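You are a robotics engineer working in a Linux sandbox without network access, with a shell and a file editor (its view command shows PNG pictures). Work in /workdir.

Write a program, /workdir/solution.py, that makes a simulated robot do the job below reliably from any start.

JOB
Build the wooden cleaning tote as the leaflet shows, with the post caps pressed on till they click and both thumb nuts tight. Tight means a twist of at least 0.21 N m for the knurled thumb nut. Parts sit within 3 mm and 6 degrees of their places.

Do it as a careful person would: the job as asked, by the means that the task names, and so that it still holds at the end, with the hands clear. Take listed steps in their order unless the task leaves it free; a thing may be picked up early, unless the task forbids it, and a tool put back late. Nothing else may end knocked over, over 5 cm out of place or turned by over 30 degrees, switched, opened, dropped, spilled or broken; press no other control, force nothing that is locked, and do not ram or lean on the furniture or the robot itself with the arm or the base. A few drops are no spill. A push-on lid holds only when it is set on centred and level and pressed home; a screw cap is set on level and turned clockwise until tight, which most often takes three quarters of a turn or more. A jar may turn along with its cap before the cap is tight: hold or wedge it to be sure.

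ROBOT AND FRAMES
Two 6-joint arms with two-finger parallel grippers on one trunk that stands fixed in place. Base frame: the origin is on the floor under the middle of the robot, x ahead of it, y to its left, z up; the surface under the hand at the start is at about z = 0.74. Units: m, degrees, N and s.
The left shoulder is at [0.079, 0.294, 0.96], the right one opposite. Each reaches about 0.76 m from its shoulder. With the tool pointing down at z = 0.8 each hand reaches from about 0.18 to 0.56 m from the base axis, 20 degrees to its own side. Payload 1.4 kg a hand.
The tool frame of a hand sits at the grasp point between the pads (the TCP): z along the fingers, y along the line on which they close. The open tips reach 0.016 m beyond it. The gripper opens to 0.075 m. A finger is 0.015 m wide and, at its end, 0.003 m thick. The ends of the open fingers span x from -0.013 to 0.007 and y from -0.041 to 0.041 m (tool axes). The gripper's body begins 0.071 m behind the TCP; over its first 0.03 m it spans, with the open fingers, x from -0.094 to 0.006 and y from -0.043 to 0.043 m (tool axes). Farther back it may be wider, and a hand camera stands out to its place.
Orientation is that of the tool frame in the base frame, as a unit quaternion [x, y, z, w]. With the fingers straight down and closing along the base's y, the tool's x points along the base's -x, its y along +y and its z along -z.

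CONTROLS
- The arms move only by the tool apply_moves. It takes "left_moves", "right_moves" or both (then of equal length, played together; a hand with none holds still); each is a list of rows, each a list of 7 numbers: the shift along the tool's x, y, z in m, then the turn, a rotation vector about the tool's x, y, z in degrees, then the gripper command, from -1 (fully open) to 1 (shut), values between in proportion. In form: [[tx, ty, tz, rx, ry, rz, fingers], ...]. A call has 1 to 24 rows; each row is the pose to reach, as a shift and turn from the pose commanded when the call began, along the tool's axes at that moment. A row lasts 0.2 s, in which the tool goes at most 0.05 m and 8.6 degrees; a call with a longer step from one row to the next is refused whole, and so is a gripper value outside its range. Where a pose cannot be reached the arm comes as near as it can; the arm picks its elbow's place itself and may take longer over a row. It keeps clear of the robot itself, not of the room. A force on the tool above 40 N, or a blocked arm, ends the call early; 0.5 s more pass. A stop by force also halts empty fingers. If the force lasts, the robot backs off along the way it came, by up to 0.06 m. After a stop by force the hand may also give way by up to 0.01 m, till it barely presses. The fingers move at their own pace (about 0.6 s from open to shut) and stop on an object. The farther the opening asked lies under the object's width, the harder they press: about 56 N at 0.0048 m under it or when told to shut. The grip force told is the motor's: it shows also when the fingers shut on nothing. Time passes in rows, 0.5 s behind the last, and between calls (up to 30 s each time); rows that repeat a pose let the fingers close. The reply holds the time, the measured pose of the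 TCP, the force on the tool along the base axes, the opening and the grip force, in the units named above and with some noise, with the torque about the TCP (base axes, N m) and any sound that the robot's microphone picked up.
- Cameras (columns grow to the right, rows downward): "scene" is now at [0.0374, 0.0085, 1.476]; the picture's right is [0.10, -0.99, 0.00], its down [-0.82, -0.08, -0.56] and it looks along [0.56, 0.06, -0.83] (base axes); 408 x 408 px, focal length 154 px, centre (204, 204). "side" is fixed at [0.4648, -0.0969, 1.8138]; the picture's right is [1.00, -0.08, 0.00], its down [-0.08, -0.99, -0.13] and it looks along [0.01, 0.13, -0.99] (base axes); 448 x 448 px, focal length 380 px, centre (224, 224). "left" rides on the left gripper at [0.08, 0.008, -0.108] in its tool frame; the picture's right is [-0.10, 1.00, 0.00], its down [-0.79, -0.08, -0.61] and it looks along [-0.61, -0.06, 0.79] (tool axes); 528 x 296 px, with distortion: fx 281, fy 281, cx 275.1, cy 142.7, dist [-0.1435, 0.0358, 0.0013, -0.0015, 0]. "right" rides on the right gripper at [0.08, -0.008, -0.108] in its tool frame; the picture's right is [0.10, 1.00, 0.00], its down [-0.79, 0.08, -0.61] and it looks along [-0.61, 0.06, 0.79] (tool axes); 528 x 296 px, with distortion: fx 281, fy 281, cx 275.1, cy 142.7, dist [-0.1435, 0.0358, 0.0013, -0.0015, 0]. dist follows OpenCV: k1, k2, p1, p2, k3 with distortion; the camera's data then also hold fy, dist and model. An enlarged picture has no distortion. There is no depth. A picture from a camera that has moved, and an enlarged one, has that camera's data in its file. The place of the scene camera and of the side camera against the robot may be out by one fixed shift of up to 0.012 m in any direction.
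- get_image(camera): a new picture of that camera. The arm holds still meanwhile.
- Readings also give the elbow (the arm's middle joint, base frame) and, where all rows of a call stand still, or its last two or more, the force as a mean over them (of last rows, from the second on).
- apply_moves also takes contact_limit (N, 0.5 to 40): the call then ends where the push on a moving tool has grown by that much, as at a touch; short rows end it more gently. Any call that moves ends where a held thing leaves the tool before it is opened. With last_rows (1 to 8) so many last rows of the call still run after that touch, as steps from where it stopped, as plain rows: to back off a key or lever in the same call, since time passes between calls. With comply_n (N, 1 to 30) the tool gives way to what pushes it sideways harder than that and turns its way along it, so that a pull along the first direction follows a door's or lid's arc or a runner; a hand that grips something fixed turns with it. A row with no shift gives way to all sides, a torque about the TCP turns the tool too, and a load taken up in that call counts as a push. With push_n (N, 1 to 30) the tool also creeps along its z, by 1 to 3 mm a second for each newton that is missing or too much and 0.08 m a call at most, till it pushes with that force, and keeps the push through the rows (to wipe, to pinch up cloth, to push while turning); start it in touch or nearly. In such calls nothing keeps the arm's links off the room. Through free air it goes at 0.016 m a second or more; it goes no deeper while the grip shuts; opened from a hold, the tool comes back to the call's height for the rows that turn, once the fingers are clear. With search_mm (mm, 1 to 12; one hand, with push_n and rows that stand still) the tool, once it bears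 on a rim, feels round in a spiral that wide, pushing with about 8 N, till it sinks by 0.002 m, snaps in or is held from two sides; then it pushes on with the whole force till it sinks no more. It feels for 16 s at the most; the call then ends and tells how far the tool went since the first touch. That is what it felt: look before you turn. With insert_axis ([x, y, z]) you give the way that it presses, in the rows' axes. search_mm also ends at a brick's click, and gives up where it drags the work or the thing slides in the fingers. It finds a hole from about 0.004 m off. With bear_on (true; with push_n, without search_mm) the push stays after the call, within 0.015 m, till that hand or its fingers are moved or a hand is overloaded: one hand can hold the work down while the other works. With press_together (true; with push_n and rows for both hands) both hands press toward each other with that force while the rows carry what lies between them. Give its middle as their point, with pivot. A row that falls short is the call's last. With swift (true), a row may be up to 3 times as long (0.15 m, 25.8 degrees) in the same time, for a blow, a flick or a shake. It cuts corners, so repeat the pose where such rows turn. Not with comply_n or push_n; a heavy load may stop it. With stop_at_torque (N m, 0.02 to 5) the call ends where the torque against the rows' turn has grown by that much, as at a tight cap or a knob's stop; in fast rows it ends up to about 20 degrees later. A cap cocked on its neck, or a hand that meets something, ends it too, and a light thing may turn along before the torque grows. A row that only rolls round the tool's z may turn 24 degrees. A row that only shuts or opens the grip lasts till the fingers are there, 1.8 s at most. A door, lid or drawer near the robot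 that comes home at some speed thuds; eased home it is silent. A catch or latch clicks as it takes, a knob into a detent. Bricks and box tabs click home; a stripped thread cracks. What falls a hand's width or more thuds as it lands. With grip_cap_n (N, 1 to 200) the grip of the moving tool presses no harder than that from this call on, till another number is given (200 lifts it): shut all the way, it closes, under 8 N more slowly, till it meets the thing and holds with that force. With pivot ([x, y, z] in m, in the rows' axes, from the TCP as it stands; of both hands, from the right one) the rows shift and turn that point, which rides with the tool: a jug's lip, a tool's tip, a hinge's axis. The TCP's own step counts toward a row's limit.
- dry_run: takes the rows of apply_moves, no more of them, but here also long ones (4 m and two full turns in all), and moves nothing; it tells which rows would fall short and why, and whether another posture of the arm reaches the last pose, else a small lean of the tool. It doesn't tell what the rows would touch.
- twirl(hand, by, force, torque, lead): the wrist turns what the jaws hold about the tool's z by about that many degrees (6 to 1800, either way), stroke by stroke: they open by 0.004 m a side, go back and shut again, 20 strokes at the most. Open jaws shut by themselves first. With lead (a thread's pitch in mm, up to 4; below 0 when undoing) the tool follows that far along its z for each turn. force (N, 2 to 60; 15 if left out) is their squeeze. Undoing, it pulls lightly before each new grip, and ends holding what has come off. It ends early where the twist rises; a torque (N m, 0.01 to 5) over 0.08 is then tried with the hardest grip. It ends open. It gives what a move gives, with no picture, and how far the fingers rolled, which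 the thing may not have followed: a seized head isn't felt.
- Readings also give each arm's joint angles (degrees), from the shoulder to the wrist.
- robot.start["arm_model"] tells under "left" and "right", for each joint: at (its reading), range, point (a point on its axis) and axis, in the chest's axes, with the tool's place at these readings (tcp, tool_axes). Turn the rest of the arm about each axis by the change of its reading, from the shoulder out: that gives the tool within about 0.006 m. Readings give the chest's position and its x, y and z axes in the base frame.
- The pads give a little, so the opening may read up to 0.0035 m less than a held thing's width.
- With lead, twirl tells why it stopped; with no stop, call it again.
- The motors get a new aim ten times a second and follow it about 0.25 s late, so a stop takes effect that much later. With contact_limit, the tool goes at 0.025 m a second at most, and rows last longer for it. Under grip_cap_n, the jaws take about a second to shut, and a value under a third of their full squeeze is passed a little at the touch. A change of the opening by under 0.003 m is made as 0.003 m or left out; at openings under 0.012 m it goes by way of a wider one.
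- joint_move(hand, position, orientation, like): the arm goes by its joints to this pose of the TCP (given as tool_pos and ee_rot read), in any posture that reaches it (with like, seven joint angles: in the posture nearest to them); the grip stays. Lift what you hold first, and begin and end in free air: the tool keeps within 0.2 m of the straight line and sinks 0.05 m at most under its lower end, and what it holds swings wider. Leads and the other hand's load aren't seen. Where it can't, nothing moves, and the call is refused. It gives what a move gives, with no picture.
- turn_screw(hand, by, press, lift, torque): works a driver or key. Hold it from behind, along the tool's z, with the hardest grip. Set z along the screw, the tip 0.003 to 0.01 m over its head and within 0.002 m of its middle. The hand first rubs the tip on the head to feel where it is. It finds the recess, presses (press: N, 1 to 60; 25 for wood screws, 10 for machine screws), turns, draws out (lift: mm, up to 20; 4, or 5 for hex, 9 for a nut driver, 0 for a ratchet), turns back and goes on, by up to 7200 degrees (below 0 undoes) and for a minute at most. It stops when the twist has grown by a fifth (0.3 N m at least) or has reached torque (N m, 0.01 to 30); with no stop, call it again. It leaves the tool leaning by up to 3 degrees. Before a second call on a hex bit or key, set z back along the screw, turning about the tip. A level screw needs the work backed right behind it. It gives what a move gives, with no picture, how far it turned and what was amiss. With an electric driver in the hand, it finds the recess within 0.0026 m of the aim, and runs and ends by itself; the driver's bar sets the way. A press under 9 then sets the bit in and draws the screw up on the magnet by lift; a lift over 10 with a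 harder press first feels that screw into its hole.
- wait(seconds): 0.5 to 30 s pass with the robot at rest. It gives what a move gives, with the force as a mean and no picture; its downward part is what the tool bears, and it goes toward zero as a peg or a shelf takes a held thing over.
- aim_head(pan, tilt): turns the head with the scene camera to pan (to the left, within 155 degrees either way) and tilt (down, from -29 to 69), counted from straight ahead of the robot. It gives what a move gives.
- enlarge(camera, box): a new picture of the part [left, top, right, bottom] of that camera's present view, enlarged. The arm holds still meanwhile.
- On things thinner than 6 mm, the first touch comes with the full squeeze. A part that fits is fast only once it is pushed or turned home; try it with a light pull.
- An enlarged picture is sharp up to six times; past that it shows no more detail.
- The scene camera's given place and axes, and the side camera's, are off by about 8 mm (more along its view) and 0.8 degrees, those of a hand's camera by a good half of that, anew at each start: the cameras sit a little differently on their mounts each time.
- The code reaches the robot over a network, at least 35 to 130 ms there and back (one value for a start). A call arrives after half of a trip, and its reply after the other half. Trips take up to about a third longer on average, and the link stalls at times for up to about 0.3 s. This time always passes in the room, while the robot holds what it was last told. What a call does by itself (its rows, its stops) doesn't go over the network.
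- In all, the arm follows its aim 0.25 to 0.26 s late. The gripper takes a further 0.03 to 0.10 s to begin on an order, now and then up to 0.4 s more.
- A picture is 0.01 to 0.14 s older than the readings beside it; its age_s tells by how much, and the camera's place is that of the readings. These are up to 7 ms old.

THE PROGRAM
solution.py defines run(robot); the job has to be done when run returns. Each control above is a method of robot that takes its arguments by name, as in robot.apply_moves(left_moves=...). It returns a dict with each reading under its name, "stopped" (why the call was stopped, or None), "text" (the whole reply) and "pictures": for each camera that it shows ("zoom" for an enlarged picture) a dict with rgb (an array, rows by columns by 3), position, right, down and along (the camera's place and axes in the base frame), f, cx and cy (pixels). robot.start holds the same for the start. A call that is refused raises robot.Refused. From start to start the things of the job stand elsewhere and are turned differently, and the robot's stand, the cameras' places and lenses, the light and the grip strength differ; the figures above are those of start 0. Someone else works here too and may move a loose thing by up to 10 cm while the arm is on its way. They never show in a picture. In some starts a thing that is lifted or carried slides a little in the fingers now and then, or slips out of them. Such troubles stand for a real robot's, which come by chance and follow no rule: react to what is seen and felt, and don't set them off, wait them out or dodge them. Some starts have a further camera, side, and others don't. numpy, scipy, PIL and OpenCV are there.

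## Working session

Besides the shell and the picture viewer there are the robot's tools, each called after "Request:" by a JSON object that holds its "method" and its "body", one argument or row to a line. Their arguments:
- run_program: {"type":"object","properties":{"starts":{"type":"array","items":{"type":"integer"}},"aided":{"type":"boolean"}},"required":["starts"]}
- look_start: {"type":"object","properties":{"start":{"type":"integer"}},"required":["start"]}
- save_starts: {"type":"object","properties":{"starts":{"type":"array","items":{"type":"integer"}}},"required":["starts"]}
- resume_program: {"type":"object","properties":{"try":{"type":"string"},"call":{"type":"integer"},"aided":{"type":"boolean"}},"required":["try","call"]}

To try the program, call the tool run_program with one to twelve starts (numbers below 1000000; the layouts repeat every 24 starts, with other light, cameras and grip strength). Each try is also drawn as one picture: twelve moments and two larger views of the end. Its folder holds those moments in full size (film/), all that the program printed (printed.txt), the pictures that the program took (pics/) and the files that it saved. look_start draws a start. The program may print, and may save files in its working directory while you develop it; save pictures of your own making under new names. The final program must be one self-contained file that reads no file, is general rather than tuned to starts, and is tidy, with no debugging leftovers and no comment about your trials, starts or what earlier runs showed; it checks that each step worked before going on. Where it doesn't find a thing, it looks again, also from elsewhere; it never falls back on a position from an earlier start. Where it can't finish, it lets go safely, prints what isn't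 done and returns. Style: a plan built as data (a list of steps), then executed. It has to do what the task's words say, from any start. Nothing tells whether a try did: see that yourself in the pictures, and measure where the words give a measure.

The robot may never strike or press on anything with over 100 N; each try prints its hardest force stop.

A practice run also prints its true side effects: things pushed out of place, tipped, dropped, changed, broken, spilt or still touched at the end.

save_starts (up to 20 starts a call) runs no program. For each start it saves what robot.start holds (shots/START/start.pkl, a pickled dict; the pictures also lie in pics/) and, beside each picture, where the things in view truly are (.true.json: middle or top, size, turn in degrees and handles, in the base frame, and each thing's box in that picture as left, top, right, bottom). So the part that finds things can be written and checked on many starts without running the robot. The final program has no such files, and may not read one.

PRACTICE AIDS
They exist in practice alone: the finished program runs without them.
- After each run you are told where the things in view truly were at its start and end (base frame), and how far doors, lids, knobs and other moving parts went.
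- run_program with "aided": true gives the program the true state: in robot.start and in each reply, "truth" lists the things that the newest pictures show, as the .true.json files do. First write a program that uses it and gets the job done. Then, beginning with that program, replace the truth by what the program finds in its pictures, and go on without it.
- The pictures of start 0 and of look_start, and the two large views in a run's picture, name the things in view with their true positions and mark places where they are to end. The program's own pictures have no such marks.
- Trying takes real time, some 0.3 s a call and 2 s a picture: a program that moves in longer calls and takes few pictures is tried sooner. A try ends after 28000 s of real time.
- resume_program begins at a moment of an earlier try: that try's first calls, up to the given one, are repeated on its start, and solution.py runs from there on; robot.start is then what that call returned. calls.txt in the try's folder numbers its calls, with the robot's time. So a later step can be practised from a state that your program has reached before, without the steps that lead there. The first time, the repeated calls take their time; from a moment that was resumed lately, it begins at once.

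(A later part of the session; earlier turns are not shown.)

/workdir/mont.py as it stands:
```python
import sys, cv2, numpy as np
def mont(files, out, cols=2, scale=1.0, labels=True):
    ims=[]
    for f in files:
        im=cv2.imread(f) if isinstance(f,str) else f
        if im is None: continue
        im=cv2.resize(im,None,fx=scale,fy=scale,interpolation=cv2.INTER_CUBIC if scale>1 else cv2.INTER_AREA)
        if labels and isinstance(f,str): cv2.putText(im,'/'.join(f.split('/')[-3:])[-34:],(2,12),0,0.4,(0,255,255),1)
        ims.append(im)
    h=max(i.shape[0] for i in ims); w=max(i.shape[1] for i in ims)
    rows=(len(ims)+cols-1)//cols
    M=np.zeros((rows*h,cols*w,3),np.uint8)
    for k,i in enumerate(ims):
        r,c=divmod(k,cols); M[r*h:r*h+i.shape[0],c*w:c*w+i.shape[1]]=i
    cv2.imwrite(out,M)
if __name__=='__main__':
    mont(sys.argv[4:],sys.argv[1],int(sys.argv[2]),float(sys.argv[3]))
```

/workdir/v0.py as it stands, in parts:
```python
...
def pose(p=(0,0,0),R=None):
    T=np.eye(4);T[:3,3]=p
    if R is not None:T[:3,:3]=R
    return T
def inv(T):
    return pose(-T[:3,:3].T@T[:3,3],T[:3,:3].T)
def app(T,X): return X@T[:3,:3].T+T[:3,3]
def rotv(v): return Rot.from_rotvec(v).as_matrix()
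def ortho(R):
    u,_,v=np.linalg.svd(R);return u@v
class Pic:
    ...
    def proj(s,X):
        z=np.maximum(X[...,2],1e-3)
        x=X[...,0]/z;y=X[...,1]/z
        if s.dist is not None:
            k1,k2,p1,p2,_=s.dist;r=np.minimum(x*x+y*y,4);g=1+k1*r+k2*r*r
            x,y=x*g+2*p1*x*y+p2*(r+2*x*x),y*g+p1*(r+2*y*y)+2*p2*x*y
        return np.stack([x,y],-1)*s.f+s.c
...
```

Request:
{"method": "run_program", "body": {
  "starts": [0,2,3,4,5,6,7,8,9,10,11],
  "aided": true
}}

```text
start 0: the program ran to its end; ended at 81 s after 72 calls; force stops 0; side effects: none; picture: runs/007_start0/film.png
truly, at the start (base frame, m): tote base middle [0.555, 0.201, 0.834], turned 174.0 degrees; grooved post middle [0.477, -0.415, 0.78], turned -153.0 degrees; grooved post middle [0.426, 0.074, 0.78], turned 12.0 degrees; grooved post middle [0.38, -0.198, 0.78], turned 14.0 degrees; grooved post middle [0.405, -0.099, 0.78], turned -70.0 degrees; tote panel middle [0.352, 0.427, 0.783], turned -106.0 degrees; tote panel middle [0.417, 0.408, 0.783], turned -106.0 degrees; tote panel middle [0.45, 0.399, 0.783], turned -106.0 degrees; tote panel middle [0.548, 0.37, 0.783], turned -106.0 degrees; tote panel middle [0.385, 0.418, 0.783], turned -106.0 degrees; tote panel middle [0.515, 0.38, 0.783], turned -106.0 degrees; tote panel middle [0.482, 0.389, 0.783], turned -106.0 degrees; handle bar middle [0.354, 0.063, 0.747], turned -12.0 degrees; post cap middle [0.572, -0.044, 0.751], turned -98.0 degrees; post cap middle [0.323, -0.157, 0.751], turned 132.0 degrees; post cap middle [0.522, 0.03, 0.751], turned -33.0 degrees
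truly, at the end (base frame, m): tote base middle [0.555, 0.201, 0.834], turned 174.0 degrees; grooved post middle [0.477, -0.415, 0.78], turned -153.0 degrees; grooved post middle [0.426, 0.074, 0.78], turned 12.0 degrees; grooved post middle [0.38, -0.198, 0.78], turned 14.0 degrees; grooved post middle [0.405, -0.099, 0.78], turned -70.0 degrees; tote panel middle [0.352, 0.427, 0.783], turned -106.0 degrees; tote panel middle [0.417, 0.408, 0.783], turned -106.0 degrees; tote panel middle [0.45, 0.399, 0.783], turned -106.0 degrees; tote panel middle [0.548, 0.37, 0.783], turned -106.0 degrees; tote panel middle [0.385, 0.418, 0.783], turned -106.0 degrees; tote panel middle [0.515, 0.38, 0.783], turned -106.0 degrees; tote panel middle [0.482, 0.389, 0.783], turned -106.0 degrees; handle bar middle [0.354, 0.063, 0.747], turned -12.0 degrees; post cap middle [0.572, -0.044, 0.751], turned -98.0 degrees; post cap middle [0.323, -0.157, 0.751], turned 132.0 degrees; post cap middle [0.522, 0.03, 0.751], turned -33.0 degrees

start 2: the program ran to its end; ended at 85 s after 77 calls; force stops 0; side effects: none; picture: runs/007_start2/film.png
truly, at the start (base frame, m): tote base middle [0.399, -0.01, 0.834], turned 89.0 degrees; grooved post middle [0.323, -0.423, 0.78], turned -146.0 degrees; grooved post middle [0.384, -0.198, 0.78], turned 112.0 degrees; grooved post middle [0.253, -0.213, 0.78], turned 57.0 degrees; grooved post middle [0.354, -0.252, 0.78], turned 90.0 degrees; tote panel middle [0.33, 0.225, 0.783], turned -90.0 degrees; tote panel middle [0.398, 0.225, 0.783], turned -90.0 degrees; tote panel middle [0.432, 0.225, 0.783], turned -90.0 degrees; tote panel middle [0.534, 0.224, 0.783], turned -90.0 degrees; tote panel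 middle [0.364, 0.225, 0.783], turned -90.0 degrees; tote panel middle [0.5, 0.225, 0.783], turned -90.0 degrees; tote panel middle [0.466, 0.225, 0.783], turned -90.0 degrees; handle bar middle [0.626, -0.034, 0.747], turned -83.0 degrees; post cap middle [0.546, -0.406, 0.751], turned 32.0 degrees; post cap middle [0.252, -0.323, 0.751], turned 106.0 degrees; post cap middle [0.555, -0.295, 0.751], turned -140.0 degrees
truly, at the end (base frame, m): tote base middle [0.399, -0.01, 0.834], turned 89.0 degrees; grooved post middle [0.323, -0.423, 0.78], turned -146.0 degrees; grooved post middle [0.384, -0.198, 0.78], turned 112.0 degrees; grooved post middle [0.253, -0.213, 0.78], turned 57.0 degrees; grooved post middle [0.354, -0.252, 0.78], turned 90.0 degrees; tote panel middle [0.33, 0.225, 0.783], turned -90.0 degrees; tote panel middle [0.398, 0.225, 0.783], turned -90.0 degrees; tote panel middle [0.432, 0.225, 0.783], turned -90.0 degrees; tote panel middle [0.534, 0.224, 0.783], turned -90.0 degrees; tote panel middle [0.364, 0.225, 0.783], turned -90.0 degrees; tote panel middle [0.5, 0.225, 0.783], turned -90.0 degrees; tote panel middle [0.466, 0.225, 0.783], turned -90.0 degrees; handle bar middle [0.626, -0.034, 0.747], turned -83.0 degrees; post cap middle [0.546, -0.406, 0.751], turned 32.0 degrees; post cap middle [0.252, -0.323, 0.751], turned 106.0 degrees; post cap middle [0.555, -0.295, 0.751], turned -140.0 degrees

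start 3: the program ran to its end; ended at 88 s after 75 calls; force stops 0; side effects: none; picture: runs/007_start3/film.png
truly, at the start (base frame, m): tote base middle [0.479, 0.013, 0.834], turned 95.0 degrees; grooved post middle [0.486, -0.489, 0.78], turned -111.0 degrees; grooved post middle [0.529, -0.252, 0.78], turned -130.0 degrees; grooved post middle [0.314, -0.208, 0.78], turned 140.0 degrees; grooved post middle [0.457, -0.2, 0.78], turned 98.0 degrees; tote panel middle [0.359, 0.313, 0.783], turned -102.0 degrees; tote panel middle [0.426, 0.299, 0.783], turned -102.0 degrees; tote panel middle [0.459, 0.292, 0.783], turned -102.0 degrees; tote panel middle [0.559, 0.27, 0.783], turned -102.0 degrees; tote panel middle [0.392, 0.306, 0.783], turned -102.0 degrees; tote panel middle [0.525, 0.277, 0.783], turned -102.0 degrees; tote panel middle [0.492, 0.285, 0.783], turned -102.0 degrees; handle bar middle [0.286, 0.026, 0.747], turned -142.0 degrees; post cap middle [0.431, -0.429, 0.751], turned 93.0 degrees; post cap middle [0.369, -0.353, 0.751], turned -153.0 degrees; post cap middle [0.269, -0.259, 0.751], turned -66.0 degrees
truly, at the end (base frame, m): tote base middle [0.479, 0.013, 0.834], turned 95.0 degrees; grooved post middle [0.486, -0.489, 0.78], turned -111.0 degrees; grooved post middle [0.529, -0.252, 0.78], turned -130.0 degrees; grooved post middle [0.314, -0.208, 0.78], turned 140.0 degrees; grooved post middle [0.457, -0.2, 0.78], turned 98.0 degrees; tote panel middle [0.359, 0.313, 0.783], turned -102.0 degrees; tote panel middle [0.426, 0.299, 0.783], turned -102.0 degrees; tote panel middle [0.459, 0.292, 0.783], turned -102.0 degrees; tote panel middle [0.559, 0.27, 0.783], turned -102.0 degrees; tote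 panel middle [0.392, 0.306, 0.783], turned -102.0 degrees; tote panel middle [0.525, 0.277, 0.783], turned -102.0 degrees; tote panel middle [0.492, 0.285, 0.783], turned -102.0 degrees; handle bar middle [0.286, 0.026, 0.747], turned -142.0 degrees; post cap middle [0.431, -0.429, 0.751], turned 93.0 degrees; post cap middle [0.369, -0.353, 0.751], turned -153.0 degrees; post cap middle [0.269, -0.259, 0.751], turned -66.0 degrees

start 4: the program ran to its end; ended at 86 s after 76 calls; force stops 0; side effects: none; picture: runs/007_start4/film.png
truly, at the start (base frame, m): tote base middle [0.54, -0.034, 0.834], turned -88.0 degrees; grooved post middle [0.658, 0.041, 0.78], turned -107.0 degrees; grooved post middle [0.458, -0.302, 0.78], turned 176.0 degrees; grooved post middle [0.39, -0.103, 0.78], turned -78.0 degrees; grooved post middle [0.488, -0.384, 0.78], turned -35.0 degrees; tote panel middle [0.449, 0.269, 0.783], turned -79.0 degrees; tote panel middle [0.516, 0.282, 0.783], turned -79.0 degrees; tote panel middle [0.549, 0.289, 0.783], turned -79.0 degrees; tote panel middle [0.649, 0.308, 0.783], turned -79.0 degrees; tote panel middle [0.483, 0.275, 0.783], turned -79.0 degrees; tote panel middle [0.616, 0.302, 0.783], turned -79.0 degrees; tote panel middle [0.583, 0.295, 0.783], turned -79.0 degrees; handle bar middle [0.396, -0.229, 0.747], turned 91.0 degrees; post cap middle [0.579, -0.433, 0.751], turned -68.0 degrees; post cap middle [0.341, -0.11, 0.751], turned 133.0 degrees; post cap middle [0.341, -0.323, 0.751], turned -89.0 degrees
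truly, at the end (base frame, m): tote base middle [0.54, -0.034, 0.834], turned -88.0 degrees; grooved post middle [0.658, 0.041, 0.78], turned -107.0 degrees; grooved post middle [0.458, -0.302, 0.78], turned 176.0 degrees; grooved post middle [0.39, -0.103, 0.78], turned -78.0 degrees; grooved post middle [0.488, -0.384, 0.78], turned -35.0 degrees; tote panel middle [0.449, 0.269, 0.783], turned -79.0 degrees; tote panel middle [0.516, 0.282, 0.783], turned -79.0 degrees; tote panel middle [0.549, 0.289, 0.783], turned -79.0 degrees; tote panel middle [0.649, 0.308, 0.783], turned -79.0 degrees; tote panel middle [0.483, 0.275, 0.783], turned -79.0 degrees; tote panel middle [0.616, 0.302, 0.783], turned -79.0 degrees; tote panel middle [0.583, 0.295, 0.783], turned -79.0 degrees; handle bar middle [0.396, -0.229, 0.747], turned 91.0 degrees; post cap middle [0.579, -0.433, 0.751], turned -68.0 degrees; post cap middle [0.341, -0.11, 0.751], turned 133.0 degrees; post cap middle [0.341, -0.323, 0.751], turned -89.0 degrees

start 5: the program ran to its end; ended at 91 s after 79 calls; force stops 0; side effects: none; picture: runs/007_start5/film.png
truly, at the start (base frame, m): tote base middle [0.426, 0.154, 0.834], turned -89.0 degrees; grooved post middle [0.375, -0.326, 0.78], turned -78.0 degrees; grooved post middle [0.376, -0.096, 0.78], turned 69.0 degrees; grooved post middle [0.487, -0.244, 0.78], turned -103.0 degrees; grooved post middle [0.226, 0.013, 0.78], turned 45.0 degrees; tote panel middle [0.285, 0.366, 0.783], turned -92.0 degrees; tote panel middle [0.353, 0.363, 0.783], turned -92.0 degrees; tote panel middle [0.387, 0.362, 0.783], turned -92.0 degrees; tote panel middle [0.489, 0.357, 0.783], turned -92.0 degrees; tote panel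 middle [0.319, 0.365, 0.783], turned -92.0 degrees; tote panel middle [0.455, 0.359, 0.783], turned -92.0 degrees; tote panel middle [0.421, 0.36, 0.783], turned -92.0 degrees; handle bar middle [0.252, 0.146, 0.747], turned -1.0 degrees; post cap middle [0.495, -0.368, 0.751], turned -49.0 degrees; post cap middle [0.378, -0.425, 0.751], turned -33.0 degrees; post cap middle [0.472, -0.056, 0.751], turned 149.0 degrees
truly, at the end (base frame, m): tote base middle [0.426, 0.154, 0.834], turned -89.0 degrees; grooved post middle [0.375, -0.326, 0.78], turned -78.0 degrees; grooved post middle [0.376, -0.096, 0.78], turned 69.0 degrees; grooved post middle [0.487, -0.244, 0.78], turned -103.0 degrees; grooved post middle [0.226, 0.013, 0.78], turned 45.0 degrees; tote panel middle [0.285, 0.366, 0.783], turned -92.0 degrees; tote panel middle [0.353, 0.363, 0.783], turned -92.0 degrees; tote panel middle [0.387, 0.362, 0.783], turned -92.0 degrees; tote panel middle [0.489, 0.357, 0.783], turned -92.0 degrees; tote panel middle [0.319, 0.365, 0.783], turned -92.0 degrees; tote panel middle [0.455, 0.359, 0.783], turned -92.0 degrees; tote panel middle [0.421, 0.36, 0.783], turned -92.0 degrees; handle bar middle [0.252, 0.146, 0.747], turned -1.0 degrees; post cap middle [0.495, -0.368, 0.751], turned -49.0 degrees; post cap middle [0.378, -0.425, 0.751], turned -33.0 degrees; post cap middle [0.472, -0.056, 0.751], turned 149.0 degrees

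start 6: the program ran to its end; ended at 99 s after 78 calls; force stops 0; side effects: none; picture: runs/007_start6/film.png
truly, at the start (base frame, m): tote base middle [0.411, 0.065, 0.834], turned 91.0 degrees; grooved post middle [0.24, -0.094, 0.78], turned 67.0 degrees; grooved post middle [0.397, -0.15, 0.78], turned -76.0 degrees; grooved post middle [0.48, -0.214, 0.78], turned 70.0 degrees; grooved post middle [0.264, -0.146, 0.78], turned -64.0 degrees; tote panel middle [0.302, 0.358, 0.783], turned -100.0 degrees; tote panel middle [0.369, 0.346, 0.783], turned -100.0 degrees; tote panel middle [0.402, 0.34, 0.783], turned -100.0 degrees; tote panel middle [0.503, 0.323, 0.783], turned -100.0 degrees; tote panel middle [0.335, 0.352, 0.783], turned -100.0 degrees; tote panel middle [0.469, 0.329, 0.783], turned -100.0 degrees; tote panel middle [0.436, 0.335, 0.783], turned -100.0 degrees; handle bar middle [0.259, 0.051, 0.747], turned -21.0 degrees; post cap middle [0.187, -0.088, 0.751], turned -24.0 degrees; post cap middle [0.494, -0.405, 0.751], turned -136.0 degrees; post cap middle [0.43, -0.21, 0.751], turned 166.0 degrees
truly, at the end (base frame, m): tote base middle [0.411, 0.065, 0.834], turned 91.0 degrees; grooved post middle [0.24, -0.094, 0.78], turned 67.0 degrees; grooved post middle [0.397, -0.15, 0.78], turned -76.0 degrees; grooved post middle [0.48, -0.214, 0.78], turned 70.0 degrees; grooved post middle [0.264, -0.146, 0.78], turned -64.0 degrees; tote panel middle [0.302, 0.358, 0.783], turned -100.0 degrees; tote panel middle [0.369, 0.346, 0.783], turned -100.0 degrees; tote panel middle [0.402, 0.34, 0.783], turned -100.0 degrees; tote panel middle [0.503, 0.323, 0.783], turned -100.0 degrees; tote panel middle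 [0.335, 0.352, 0.783], turned -100.0 degrees; tote panel middle [0.469, 0.329, 0.783], turned -100.0 degrees; tote panel middle [0.436, 0.335, 0.783], turned -100.0 degrees; handle bar middle [0.259, 0.051, 0.747], turned -21.0 degrees; post cap middle [0.187, -0.088, 0.751], turned -24.0 degrees; post cap middle [0.494, -0.405, 0.751], turned -136.0 degrees; post cap middle [0.43, -0.21, 0.751], turned 166.0 degrees

start 7: the program ran to its end; ended at 99 s after 79 calls; force stops 0; side effects: none; picture: runs/007_start7/film.png
truly, at the start (base frame, m): tote base middle [0.521, 0.039, 0.834], turned -91.0 degrees; grooved post middle [0.362, -0.265, 0.78], turned 122.0 degrees; grooved post middle [0.485, -0.135, 0.78], turned 37.0 degrees; grooved post middle [0.505, -0.291, 0.78], turned -89.0 degrees; grooved post middle [0.357, 0.024, 0.78], turned -103.0 degrees; tote panel middle [0.462, 0.339, 0.783], turned -76.0 degrees; tote panel middle [0.528, 0.356, 0.783], turned -76.0 degrees; tote panel middle [0.561, 0.365, 0.783], turned -76.0 degrees; tote panel middle [0.66, 0.39, 0.783], turned -76.0 degrees; tote panel middle [0.495, 0.348, 0.783], turned -76.0 degrees; tote panel middle [0.627, 0.382, 0.783], turned -76.0 degrees; tote panel middle [0.594, 0.373, 0.783], turned -76.0 degrees; handle bar middle [0.36, 0.198, 0.747], turned -136.0 degrees; post cap middle [0.431, -0.246, 0.751], turned 172.0 degrees; post cap middle [0.616, -0.306, 0.751], turned 80.0 degrees; post cap middle [0.32, 0.086, 0.751], turned -154.0 degrees
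truly, at the end (base frame, m): tote base middle [0.521, 0.039, 0.834], turned -91.0 degrees; grooved post middle [0.362, -0.265, 0.78], turned 122.0 degrees; grooved post middle [0.485, -0.135, 0.78], turned 37.0 degrees; grooved post middle [0.505, -0.291, 0.78], turned -89.0 degrees; grooved post middle [0.357, 0.024, 0.78], turned -103.0 degrees; tote panel middle [0.462, 0.339, 0.783], turned -76.0 degrees; tote panel middle [0.528, 0.356, 0.783], turned -76.0 degrees; tote panel middle [0.561, 0.365, 0.783], turned -76.0 degrees; tote panel middle [0.66, 0.39, 0.783], turned -76.0 degrees; tote panel middle [0.495, 0.348, 0.783], turned -76.0 degrees; tote panel middle [0.627, 0.382, 0.783], turned -76.0 degrees; tote panel middle [0.594, 0.373, 0.783], turned -76.0 degrees; handle bar middle [0.36, 0.198, 0.747], turned -136.0 degrees; post cap middle [0.431, -0.246, 0.751], turned 172.0 degrees; post cap middle [0.616, -0.306, 0.751], turned 80.0 degrees; post cap middle [0.32, 0.086, 0.751], turned -154.0 degrees

start 8: the program ran to its end; ended at 91 s after 78 calls; force stops 0; side effects: none; picture: runs/007_start8/film.png
truly, at the start (base frame, m): tote base middle [0.554, 0.162, 0.834], turned -21.0 degrees; grooved post middle [0.354, -0.047, 0.78], turned 14.0 degrees; grooved post middle [0.464, -0.19, 0.78], turned 19.0 degrees; grooved post middle [0.506, -0.345, 0.78], turned -76.0 degrees; grooved post middle [0.284, -0.413, 0.78], turned 30.0 degrees; tote panel middle [0.31, 0.356, 0.783], turned -78.0 degrees; tote panel middle [0.376, 0.37, 0.783], turned -78.0 degrees; tote panel middle [0.41, 0.377, 0.783], turned -78.0 degrees; tote panel middle [0.51, 0.397, 0.783], turned -78.0 degrees; tote panel middle [0.343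, 0.363, 0.783], turned -78.0 degrees; tote panel middle [0.476, 0.39, 0.783], turned -78.0 degrees; tote panel middle [0.443, 0.383, 0.783], turned -78.0 degrees; handle bar middle [0.298, 0.099, 0.747], turned -9.0 degrees; post cap middle [0.267, -0.187, 0.751], turned -145.0 degrees; post cap middle [0.349, -0.388, 0.751], turned -43.0 degrees; post cap middle [0.41, -0.287, 0.751], turned 61.0 degrees
truly, at the end (base frame, m): tote base middle [0.554, 0.162, 0.834], turned -21.0 degrees; grooved post middle [0.354, -0.047, 0.78], turned 14.0 degrees; grooved post middle [0.464, -0.19, 0.78], turned 19.0 degrees; grooved post middle [0.506, -0.345, 0.78], turned -76.0 degrees; grooved post middle [0.284, -0.413, 0.78], turned 30.0 degrees; tote panel middle [0.31, 0.356, 0.783], turned -78.0 degrees; tote panel middle [0.376, 0.37, 0.783], turned -78.0 degrees; tote panel middle [0.41, 0.377, 0.783], turned -78.0 degrees; tote panel middle [0.51, 0.397, 0.783], turned -78.0 degrees; tote panel middle [0.343, 0.363, 0.783], turned -78.0 degrees; tote panel middle [0.476, 0.39, 0.783], turned -78.0 degrees; tote panel middle [0.443, 0.383, 0.783], turned -78.0 degrees; handle bar middle [0.298, 0.099, 0.747], turned -9.0 degrees; post cap middle [0.267, -0.187, 0.751], turned -145.0 degrees; post cap middle [0.349, -0.388, 0.751], turned -43.0 degrees; post cap middle [0.41, -0.287, 0.751], turned 61.0 degrees

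start 9: the program ran to its end; ended at 82 s after 74 calls; force stops 0; side effects: none; picture: runs/007_start9/film.png
truly, at the start (base frame, m): tote base middle [0.396, 0.187, 0.834], turned 3.0 degrees; grooved post middle [0.212, -0.213, 0.78], turned 172.0 degrees; grooved post middle [0.184, 0.056, 0.78], turned 6.0 degrees; grooved post middle [0.242, -0.026, 0.78], turned -144.0 degrees; grooved post middle [0.438, 0.071, 0.78], turned 2.0 degrees; tote panel middle [0.188, 0.426, 0.783], turned -89.0 degrees; tote panel middle [0.256, 0.426, 0.783], turned -89.0 degrees; tote panel middle [0.29, 0.427, 0.783], turned -89.0 degrees; tote panel middle [0.392, 0.428, 0.783], turned -89.0 degrees; tote panel middle [0.222, 0.426, 0.783], turned -89.0 degrees; tote panel middle [0.358, 0.428, 0.783], turned -89.0 degrees; tote panel middle [0.324, 0.427, 0.783], turned -89.0 degrees; handle bar middle [0.244, 0.314, 0.747], turned 88.0 degrees; post cap middle [0.359, 0.016, 0.751], turned 119.0 degrees; post cap middle [0.363, -0.096, 0.751], turned -28.0 degrees; post cap middle [0.366, -0.203, 0.751], turned -124.0 degrees
truly, at the end (base frame, m): tote base middle [0.396, 0.187, 0.834], turned 3.0 degrees; grooved post middle [0.212, -0.213, 0.78], turned 172.0 degrees; grooved post middle [0.184, 0.056, 0.78], turned 6.0 degrees; grooved post middle [0.242, -0.026, 0.78], turned -144.0 degrees; grooved post middle [0.438, 0.071, 0.78], turned 2.0 degrees; tote panel middle [0.188, 0.426, 0.783], turned -89.0 degrees; tote panel middle [0.256, 0.426, 0.783], turned -89.0 degrees; tote panel middle [0.29, 0.427, 0.783], turned -89.0 degrees; tote panel middle [0.392, 0.428, 0.783], turned -89.0 degrees; tote panel middle [0.222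, 0.426, 0.783], turned -89.0 degrees; tote panel middle [0.358, 0.428, 0.783], turned -89.0 degrees; tote panel middle [0.324, 0.427, 0.783], turned -89.0 degrees; handle bar middle [0.244, 0.314, 0.747], turned 88.0 degrees; post cap middle [0.359, 0.016, 0.751], turned 119.0 degrees; post cap middle [0.363, -0.096, 0.751], turned -28.0 degrees; post cap middle [0.366, -0.203, 0.751], turned -124.0 degrees

start 10: the program ran to its end; ended at 97 s after 79 calls; force stops 0; side effects: none; picture: runs/007_start10/film.png
truly, at the start (base frame, m): tote base middle [0.51, 0.13, 0.834], turned -90.0 degrees; grooved post middle [0.67, 0.092, 0.78], turned -129.0 degrees; grooved post middle [0.346, 0.119, 0.78], turned -39.0 degrees; grooved post middle [0.3, -0.107, 0.78], turned -21.0 degrees; grooved post middle [0.645, 0.199, 0.78], turned 5.0 degrees; tote panel middle [0.46, 0.418, 0.783], turned -117.0 degrees; tote panel middle [0.52, 0.386, 0.783], turned -117.0 degrees; tote panel middle [0.551, 0.371, 0.783], turned -117.0 degrees; tote panel middle [0.641, 0.324, 0.783], turned -117.0 degrees; tote panel middle [0.49, 0.402, 0.783], turned -117.0 degrees; tote panel middle [0.611, 0.339, 0.783], turned -117.0 degrees; tote panel middle [0.581, 0.355, 0.783], turned -117.0 degrees; handle bar middle [0.339, 0.24, 0.747], turned -18.0 degrees; post cap middle [0.501, -0.232, 0.751], turned 113.0 degrees; post cap middle [0.388, -0.126, 0.751], turned 178.0 degrees; post cap middle [0.502, -0.373, 0.751], turned -38.0 degrees
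truly, at the end (base frame, m): tote base middle [0.51, 0.13, 0.834], turned -90.0 degrees; grooved post middle [0.67, 0.092, 0.78], turned -129.0 degrees; grooved post middle [0.346, 0.119, 0.78], turned -39.0 degrees; grooved post middle [0.3, -0.107, 0.78], turned -21.0 degrees; grooved post middle [0.645, 0.199, 0.78], turned 5.0 degrees; tote panel middle [0.46, 0.418, 0.783], turned -117.0 degrees; tote panel middle [0.52, 0.386, 0.783], turned -117.0 degrees; tote panel middle [0.551, 0.371, 0.783], turned -117.0 degrees; tote panel middle [0.641, 0.324, 0.783], turned -117.0 degrees; tote panel middle [0.49, 0.402, 0.783], turned -117.0 degrees; tote panel middle [0.611, 0.339, 0.783], turned -117.0 degrees; tote panel middle [0.581, 0.355, 0.783], turned -117.0 degrees; handle bar middle [0.339, 0.24, 0.747], turned -18.0 degrees; post cap middle [0.501, -0.232, 0.751], turned 113.0 degrees; post cap middle [0.388, -0.126, 0.751], turned 178.0 degrees; post cap middle [0.502, -0.373, 0.751], turned -38.0 degrees

start 11: the program ran to its end; ended at 90 s after 77 calls; force stops 0; side effects: none; picture: runs/007_start11/film.png
truly, at the start (base frame, m): tote base middle [0.468, 0.039, 0.834], turned 170.0 degrees; grooved post middle [0.196, -0.378, 0.752], turned 178.0 degrees; grooved post middle [0.201, -0.342, 0.78], turned -117.0 degrees; grooved post middle [0.269, 0.033, 0.78], turned 69.0 degrees; grooved post middle [0.471, -0.252, 0.78], turned 172.0 degrees; tote panel middle [0.33, 0.284, 0.783], turned -105.0 degrees; tote panel middle [0.395, 0.267, 0.783], turned -105.0 degrees; tote panel middle [0.428, 0.258, 0.783], turned -105.0 degrees; tote panel middle [0.527, 0.232, 0.783], turned -105.0 degrees; tote panel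 middle [0.362, 0.275, 0.783], turned -105.0 degrees; tote panel middle [0.494, 0.241, 0.783], turned -105.0 degrees; tote panel middle [0.461, 0.249, 0.783], turned -105.0 degrees; handle bar middle [0.218, -0.08, 0.747], turned 63.0 degrees; post cap middle [0.463, -0.2, 0.751], turned 115.0 degrees; post cap middle [0.217, -0.162, 0.751], turned -163.0 degrees; post cap middle [0.438, -0.389, 0.751], turned -97.0 degrees
truly, at the end (base frame, m): tote base middle [0.468, 0.039, 0.834], turned 170.0 degrees; grooved post middle [0.196, -0.378, 0.752], turned 178.0 degrees; grooved post middle [0.201, -0.342, 0.78], turned -117.0 degrees; grooved post middle [0.269, 0.033, 0.78], turned 69.0 degrees; grooved post middle [0.471, -0.252, 0.78], turned 172.0 degrees; tote panel middle [0.33, 0.284, 0.783], turned -105.0 degrees; tote panel middle [0.395, 0.267, 0.783], turned -105.0 degrees; tote panel middle [0.428, 0.258, 0.783], turned -105.0 degrees; tote panel middle [0.527, 0.232, 0.783], turned -105.0 degrees; tote panel middle [0.362, 0.275, 0.783], turned -105.0 degrees; tote panel middle [0.494, 0.241, 0.783], turned -105.0 degrees; tote panel middle [0.461, 0.249, 0.783], turned -105.0 degrees; handle bar middle [0.218, -0.08, 0.747], turned 63.0 degrees; post cap middle [0.463, -0.2, 0.751], turned 115.0 degrees; post cap middle [0.217, -0.162, 0.751], turned -163.0 degrees; post cap middle [0.438, -0.389, 0.751], turned -97.0 degrees
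```

```bash
cd /workdir; ls runs; for d in runs/0{07,08,09,10,11,12,13,14,15,16,17}*; do echo $d $(ls $d/c[lr]*.png | wc -l) $(grep -c STOP $d/out.txt) $(stat -c %y $d/t00.png $d/log.pkl | cut -c12-19); done; df -h . | tail -1
```

```text
002_start1
003_start1
004_start1
005_start1
006_start1
007_start0
007_start10
007_start11
007_start2
007_start3
007_start4
007_start5
007_start6
007_start7
007_start8
007_start9
runs/007_start0 16 0 00:33:40 00:34:41
runs/007_start10 16 0 00:33:16 00:34:23
runs/007_start11 16 0 00:33:15 00:34:17
runs/007_start2 16 0 00:34:04 00:35:05
runs/007_start3 16 0 00:33:41 00:34:45
runs/007_start4 16 0 00:34:07 00:35:08
runs/007_start5 16 0 00:33:17 00:34:18
runs/007_start6 16 0 00:34:07 00:35:12
runs/007_start7 16 0 00:33:15 00:34:26
runs/007_start8 16 0 00:33:40 00:34:47
runs/007_start9 16 0 00:33:38 00:34:40
runs/008* 0
runs/009* 0
runs/010* 0
runs/011* 0
runs/012* 0
runs/013* 0
runs/014* 0
runs/015* 0
runs/016* 0
runs/017* 0
/dev/vda        252G  1.9G   80G   3% /ls: cannot access 'runs/008*/c[lr]*.png': No such file or directory
grep: runs/008*/out.txt: No such file or directory
stat: cannot statx 'runs/008*/t00.png': No such file or directory
stat: cannot statx 'runs/008*/log.pkl': No such file or directory
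ls: cannot access 'runs/009*/c[lr]*.png': No such file or directory
grep: runs/009*/out.txt: No such file or directory
stat: cannot statx 'runs/009*/t00.png': No such file or directory
stat: cannot statx 'runs/009*/log.pkl': No such file or directory
ls: cannot access 'runs/010*/c[lr]*.png': No such file or directory
grep: runs/010*/out.txt: No such file or directory
stat: cannot statx 'runs/010*/t00.png': No such file or directory
stat: cannot statx 'runs/010*/log.pkl': No such file or directory
ls: cannot access 'runs/011*/c[lr]*.png': No such file or directory
grep: runs/011*/out.txt: No such file or directory
stat: cannot statx 'runs/011*/t00.png': No such file or directory
stat: cannot statx 'runs/011*/log.pkl': No such file or directory
ls: cannot access 'runs/012*/c[lr]*.png': No such file or directory
grep: runs/012*/out.txt: No such file or directory
stat: cannot statx 'runs/012*/t00.png': No such file or directory
stat: cannot statx 'runs/012*/log.pkl': No such file or directory
ls: cannot access 'runs/013*/c[lr]*.png': No such file or directory
grep: runs/013*/out.txt: No such file or directory
stat: cannot statx 'runs/013*/t00.png': No such file or directory
stat: cannot statx 'runs/013*/log.pkl': No such file or directory
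ls: cannot access 'runs/014*/c[lr]*.png': No such file or directory
grep: runs/014*/out.txt: No such file or directory
stat: cannot statx 'runs/014*/t00.png': No such file or directory
stat: cannot statx 'runs/014*/log.pkl': No such file or directory
ls: cannot access 'runs/015*/c[lr]*.png': No such file or directory
grep: runs/015*/out.txt: No such file or directory
stat: cannot statx 'runs/015*/t00.png': No such file or directory
stat: cannot statx 'runs/015*/log.pkl': No such file or directory
ls: cannot access 'runs/016*/c[lr]*.png': No such file or directory
grep: runs/016*/out.txt: No such file or directory
stat: cannot statx 'runs/016*/t00.png': No such file or directory
stat: cannot statx 'runs/016*/log.pkl': No such file or directory
ls: cannot access 'runs/017*/c[lr]*.png': No such file or directory
grep: runs/017*/out.txt: No such file or directory
stat: cannot statx 'runs/017*/t00.png': No such file or directory
stat: cannot statx 'runs/017*/log.pkl': No such file or directory
```

```bash
cd /workdir; cat > a4.py <<'EOF'
from v0 import *
import pickle,glob
from mont import mont
import scipy.sparse as sp, scipy.sparse.linalg as spl
np.set_printoptions(precision=2,suppress=True,linewidth=200)
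def tw(x):return pose(x[:3],rotv(x[3:]))
def readT(r,s):return pose(r[s+'_tool_pos'],Rot.from_quat(r[s+'_ee_rot']).as_matrix())
cams=[]
for d in sorted(glob.glob('runs/007*'))+['runs/006_start1']:
    LOG=pickle.load(open(d+'/log.pkl','rb'))
    for s in('left','right'):
        es=[e for e in LOG if e['name'][:2]=='f'+s[0]]
        Ms=[inv(readT(e['read'],s))@Pic(e['pic']).T for e in LOG if e['cam']==s]
        M=pose(np.mean([m[:3,3] for m in Ms],0),ortho(np.mean([m[:3,:3] for m in Ms],0)))
        cams.append(dict(d=d,s=s,M=M,pics=[(Pic(e['pic']),e['read'][s+'_finger_gap']) for e in es]))
for c in cams: print(c['d'][-7:],c['s'][0],c['M'][:3,3]*1000,c['M'][:3,2]*1000)
# initial polylines from the hand-marked picture (left camera, gap 49)
c=cams[-2];pic=[p for p,g in c['pics'] if abs(g-.049)<.002 and p.dist is not None][0]
def ray(u,M):
    x=cv2.undistortPoints(np.array([[u]],float),np.array([[281,0,pic.c[0]],[0,281,pic.c[1]],[0,0,1]]),pic.dist)[0,0];return M[:3,:3]@np.r_[x,1]
def tri(a,b,M):
    ra,rb=ray(a,M),ray(b,M);t=np.linalg.lstsq(np.c_[ra,-rb][[0,1,2]],[0,-.049,0],rcond=None)[0];return M[:3,3]+ra*t[0]
M=c['M']@tw(np.r_[-.0012,.0023,-.005,0,0,0])
for nm,u,y in(('tip',(232.5,112),-.0245),('tipR',(328.5,103.5),.0245),('in1',(236,130),-.0245),('in2',(237.5,180),-.0245),('in3',(238,270),-.0245),('in3R',(342,235),.0245),('near',(196,222),-.0245),('near2',(187,242),-.0245),('nearR',(372,211),.0245)):
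    r=ray(u,M);print(nm,(M[:3,3]+r*(y-M[1,3])/r[1])*1000)
for nm,a,b in(('kink',(208,146),(355,134)),('corner',(130,243),(445,230))):
    ra,rb=ray(a,M),ray(b,M);o=M[:3,3];t=np.linalg.lstsq(np.c_[ra,-rb*[1,-1,1]],o*[1,-1,1]-o,rcond=None)[0];print(nm,(o+ra*t[0])*1000)
pickle.dump(cams,open('tmp/cams.pkl','wb'))
EOF
python3 a4.py
```

```text
_start0 l [  80.09    8.04 -107.67] [-609.96  -60.04  790.15]
_start0 r [  79.91   -7.97 -107.75] [-608.73   59.46  791.15]
start10 l [  79.89    8.26 -107.63] [-610.19  -60.47  789.94]
start10 r [  79.96   -8.05 -107.71] [-609.24   58.35  790.84]
start11 l [  79.86    7.12 -107.49] [-608.75  -60.22  791.08]
start11 r [  80.03   -7.64 -107.7 ] [-608.37   59.82  791.39]
_start2 l [  80.08    7.54 -107.59] [-609.16  -59.73  790.79]
_start2 r [  79.83   -7.6  -107.77] [-608.95   59.25  791.  ]
_start3 l [  79.66    7.38 -107.53] [-609.53  -59.78  790.5 ]
_start3 r [  79.93   -7.45 -107.71] [-608.16   59.96  791.55]
_start4 l [  79.46    8.19 -107.4 ] [-609.12  -59.96  790.81]
_start4 r [  80.     -8.11 -107.77] [-608.84   59.47  791.06]
_start5 l [  80.3     7.96 -107.62] [-608.37  -59.68  791.4 ]
_start5 r [  79.59   -7.93 -107.77] [-608.48   59.46  791.33]
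_start6 l [  80.28    7.93 -107.71] [-609.71  -60.1   790.34]
_start6 r [  79.93   -8.04 -107.27] [-609.52   59.65  790.52]
_start7 l [  80.18    7.6  -107.57] [-608.36  -60.41  791.36]
_start7 r [  79.7    -7.78 -107.68] [-608.26   59.8   791.48]
_start8 l [  79.83    8.18 -107.81] [-609.5   -60.15  790.5 ]
_start8 r [  79.91   -8.02 -107.71] [-609.08   59.21  790.9 ]
_start9 l [  80.04    8.02 -107.64] [-609.2   -59.88  790.75]
_start9 r [  79.73   -7.81 -107.66] [-608.97   58.94  791.  ]
_start1 l [  79.61    7.32 -107.44] [-608.63  -59.46  791.22]
_start1 r [ 72.91  -7.27 -98.21] [-609.41   59.12  790.65]
tip [  3.09 -24.5   18.33]
tipR [15.26 24.5  -1.63]
in1 [ -8.33 -24.5   17.35]
in2 [-26.08 -24.5   -4.79]
in3 [-48.82 -24.5  -44.95]
in3R [-21.84  24.5  -45.94]
near [ 12.92 -24.5  -61.21]
near2 [ 15.55 -24.5  -69.94]
nearR [ 25.34  24.5  -70.63]
kink [-19.84 -44.14  19.55]
corner [-13.95 -63.61 -50.62]
```

```bash
cd /workdir; cat > a5.py <<'EOF'
from v0 import *
import pickle,glob
from mont import mont
from scipy.optimize import least_squares
np.set_printoptions(precision=2,suppress=True,linewidth=200)
def tw(x):return pose(x[:3],rotv(x[3:]))
cams=pickle.load(open('tmp/cams.pkl','rb'))
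for c in cams:
    sg=1 if c['s']=='left' else -1
    al=np.array([-.609,-.0597*sg,.791]);al/=np.linalg.norm(al);rt=np.array([-.0975*sg,.9952,0]);rt-=al*(rt@al);rt/=np.linalg.norm(rt)
    c['M0']=pose([.08,.008*sg,-.1077],np.array([rt,np.cross(al,rt),al]).T)
c=cams[-2];p49=[p for p,g in c['pics'] if abs(g-.049)<.002 and p.dist is not None][0];pz=[p for p,g in c['pics'] if abs(g-.0239)<.002 and p.dist is None][0]
obs=[(0,p49,.049,-1,(232.7,111.5)),(0,p49,.049,1,(328,103.5)),(0,pz,.0239,-1,(229,81.5)),(0,pz,.0239,1,(317.5,73.5)),
(1,p49,.049,-1,(208,146)),(1,p49,.049,1,(355,134)),(1,pz,.0239,-1,(191,144)),(1,pz,.0239,1,(361,130)),
(2,p49,.049,-1,(130,243)),(2,p49,.049,1,(445,230)),
(3,p49,.049,-1,(196,222)),(3,p49,.049,1,(372,211)),(3,pz,.0239,-1,(189,291)),(3,pz,.0239,1,(372,279)),
(4,p49,.049,-1,(138,224)),(5,pz,.0239,-1,(235,118)),(5,p49,.049,-1,(236,130))]
def f(x):
    M=c['M0']@tw(x[:6]);P=x[6:].reshape(-1,3);r=[]
    for k,p,g,s,u in obs: r+=list(p.proj(app(inv(M),np.array([P[k,0],s*(g/2+P[k,1]),P[k,2]])))-u)
    return np.r_[r,x[:3]/.004,x[3:6]/.006,P[[0,3,5],1]/1e-4,(P[0,2]-.016)/1e-3,(P[4,0]-P[2,0])/.003]
s=least_squares(f,np.r_[np.zeros(6),np.tile([0,.005,-.02],6)]);print(s.x[:3]*1000,np.degrees(s.x[3:6]),s.x[6:].reshape(-1,3)*1000,s.fun,sep='\n')
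M=c['M0']@tw(s.x[:6])
def ray(u,M,pic=p49):
    x=cv2.undistortPoints(np.array([[u]],float),np.array([[281,0,pic.c[0]],[0,281,pic.c[1]],[0,0,1]]),pic.dist)[0,0];return M[:3,:3]@np.r_[x,1]
for nm,u,y in(('in1',(236,130),-.0245),('in2',(237.5,180),-.0245),('in3',(238,270),-.0245),('in3R',(342,235),.0245),('in3R',(335,180),.0245),('near2',(187,242),-.0245)):
    r=ray(u,M);print(nm,(M[:3,3]+r*(y-M[1,3])/r[1])*1000)
pickle.dump(cams,open('tmp/cams.pkl','wb'))
EOF
python3 a5.py
```

```text
[-5.2   0.2   0.57]
[ 0.03  0.63 -0.28]
[[  7.08   0.01  15.98]
 [  7.74   7.44 -11.76]
 [ 16.28  18.05 -66.58]
 [ 19.15   0.32 -61.22]
 [ 16.28  18.36 -59.2 ]
 [ -4.73  -0.    15.38]]
[-0.11 -0.46  0.48  0.16  0.55 -0.5   0.2   0.58  0.3  -1.5   1.14 -0.26  0.68 -0.42  0.38  1.2   0.02  2.82 -0.3  -2.68 -3.82 -0.11  4.17 -0.42  3.36 -0.6  -5.07  1.07 -0.   -0.   -0.3  -0.21  0.33
  0.41 -1.3   0.05  0.14  0.1   1.83 -0.83  0.05  3.21 -0.05 -0.02  0.  ]
in1 [ -4.06 -24.5   14.82]
in2 [-20.85 -24.5   -5.8 ]
in3 [-42.13 -24.5  -43.56]
in3R [-33.38  24.5  -33.68]
in3R [-21.24  24.5  -10.02]
near2 [ 19.92 -24.5  -68.05]
```

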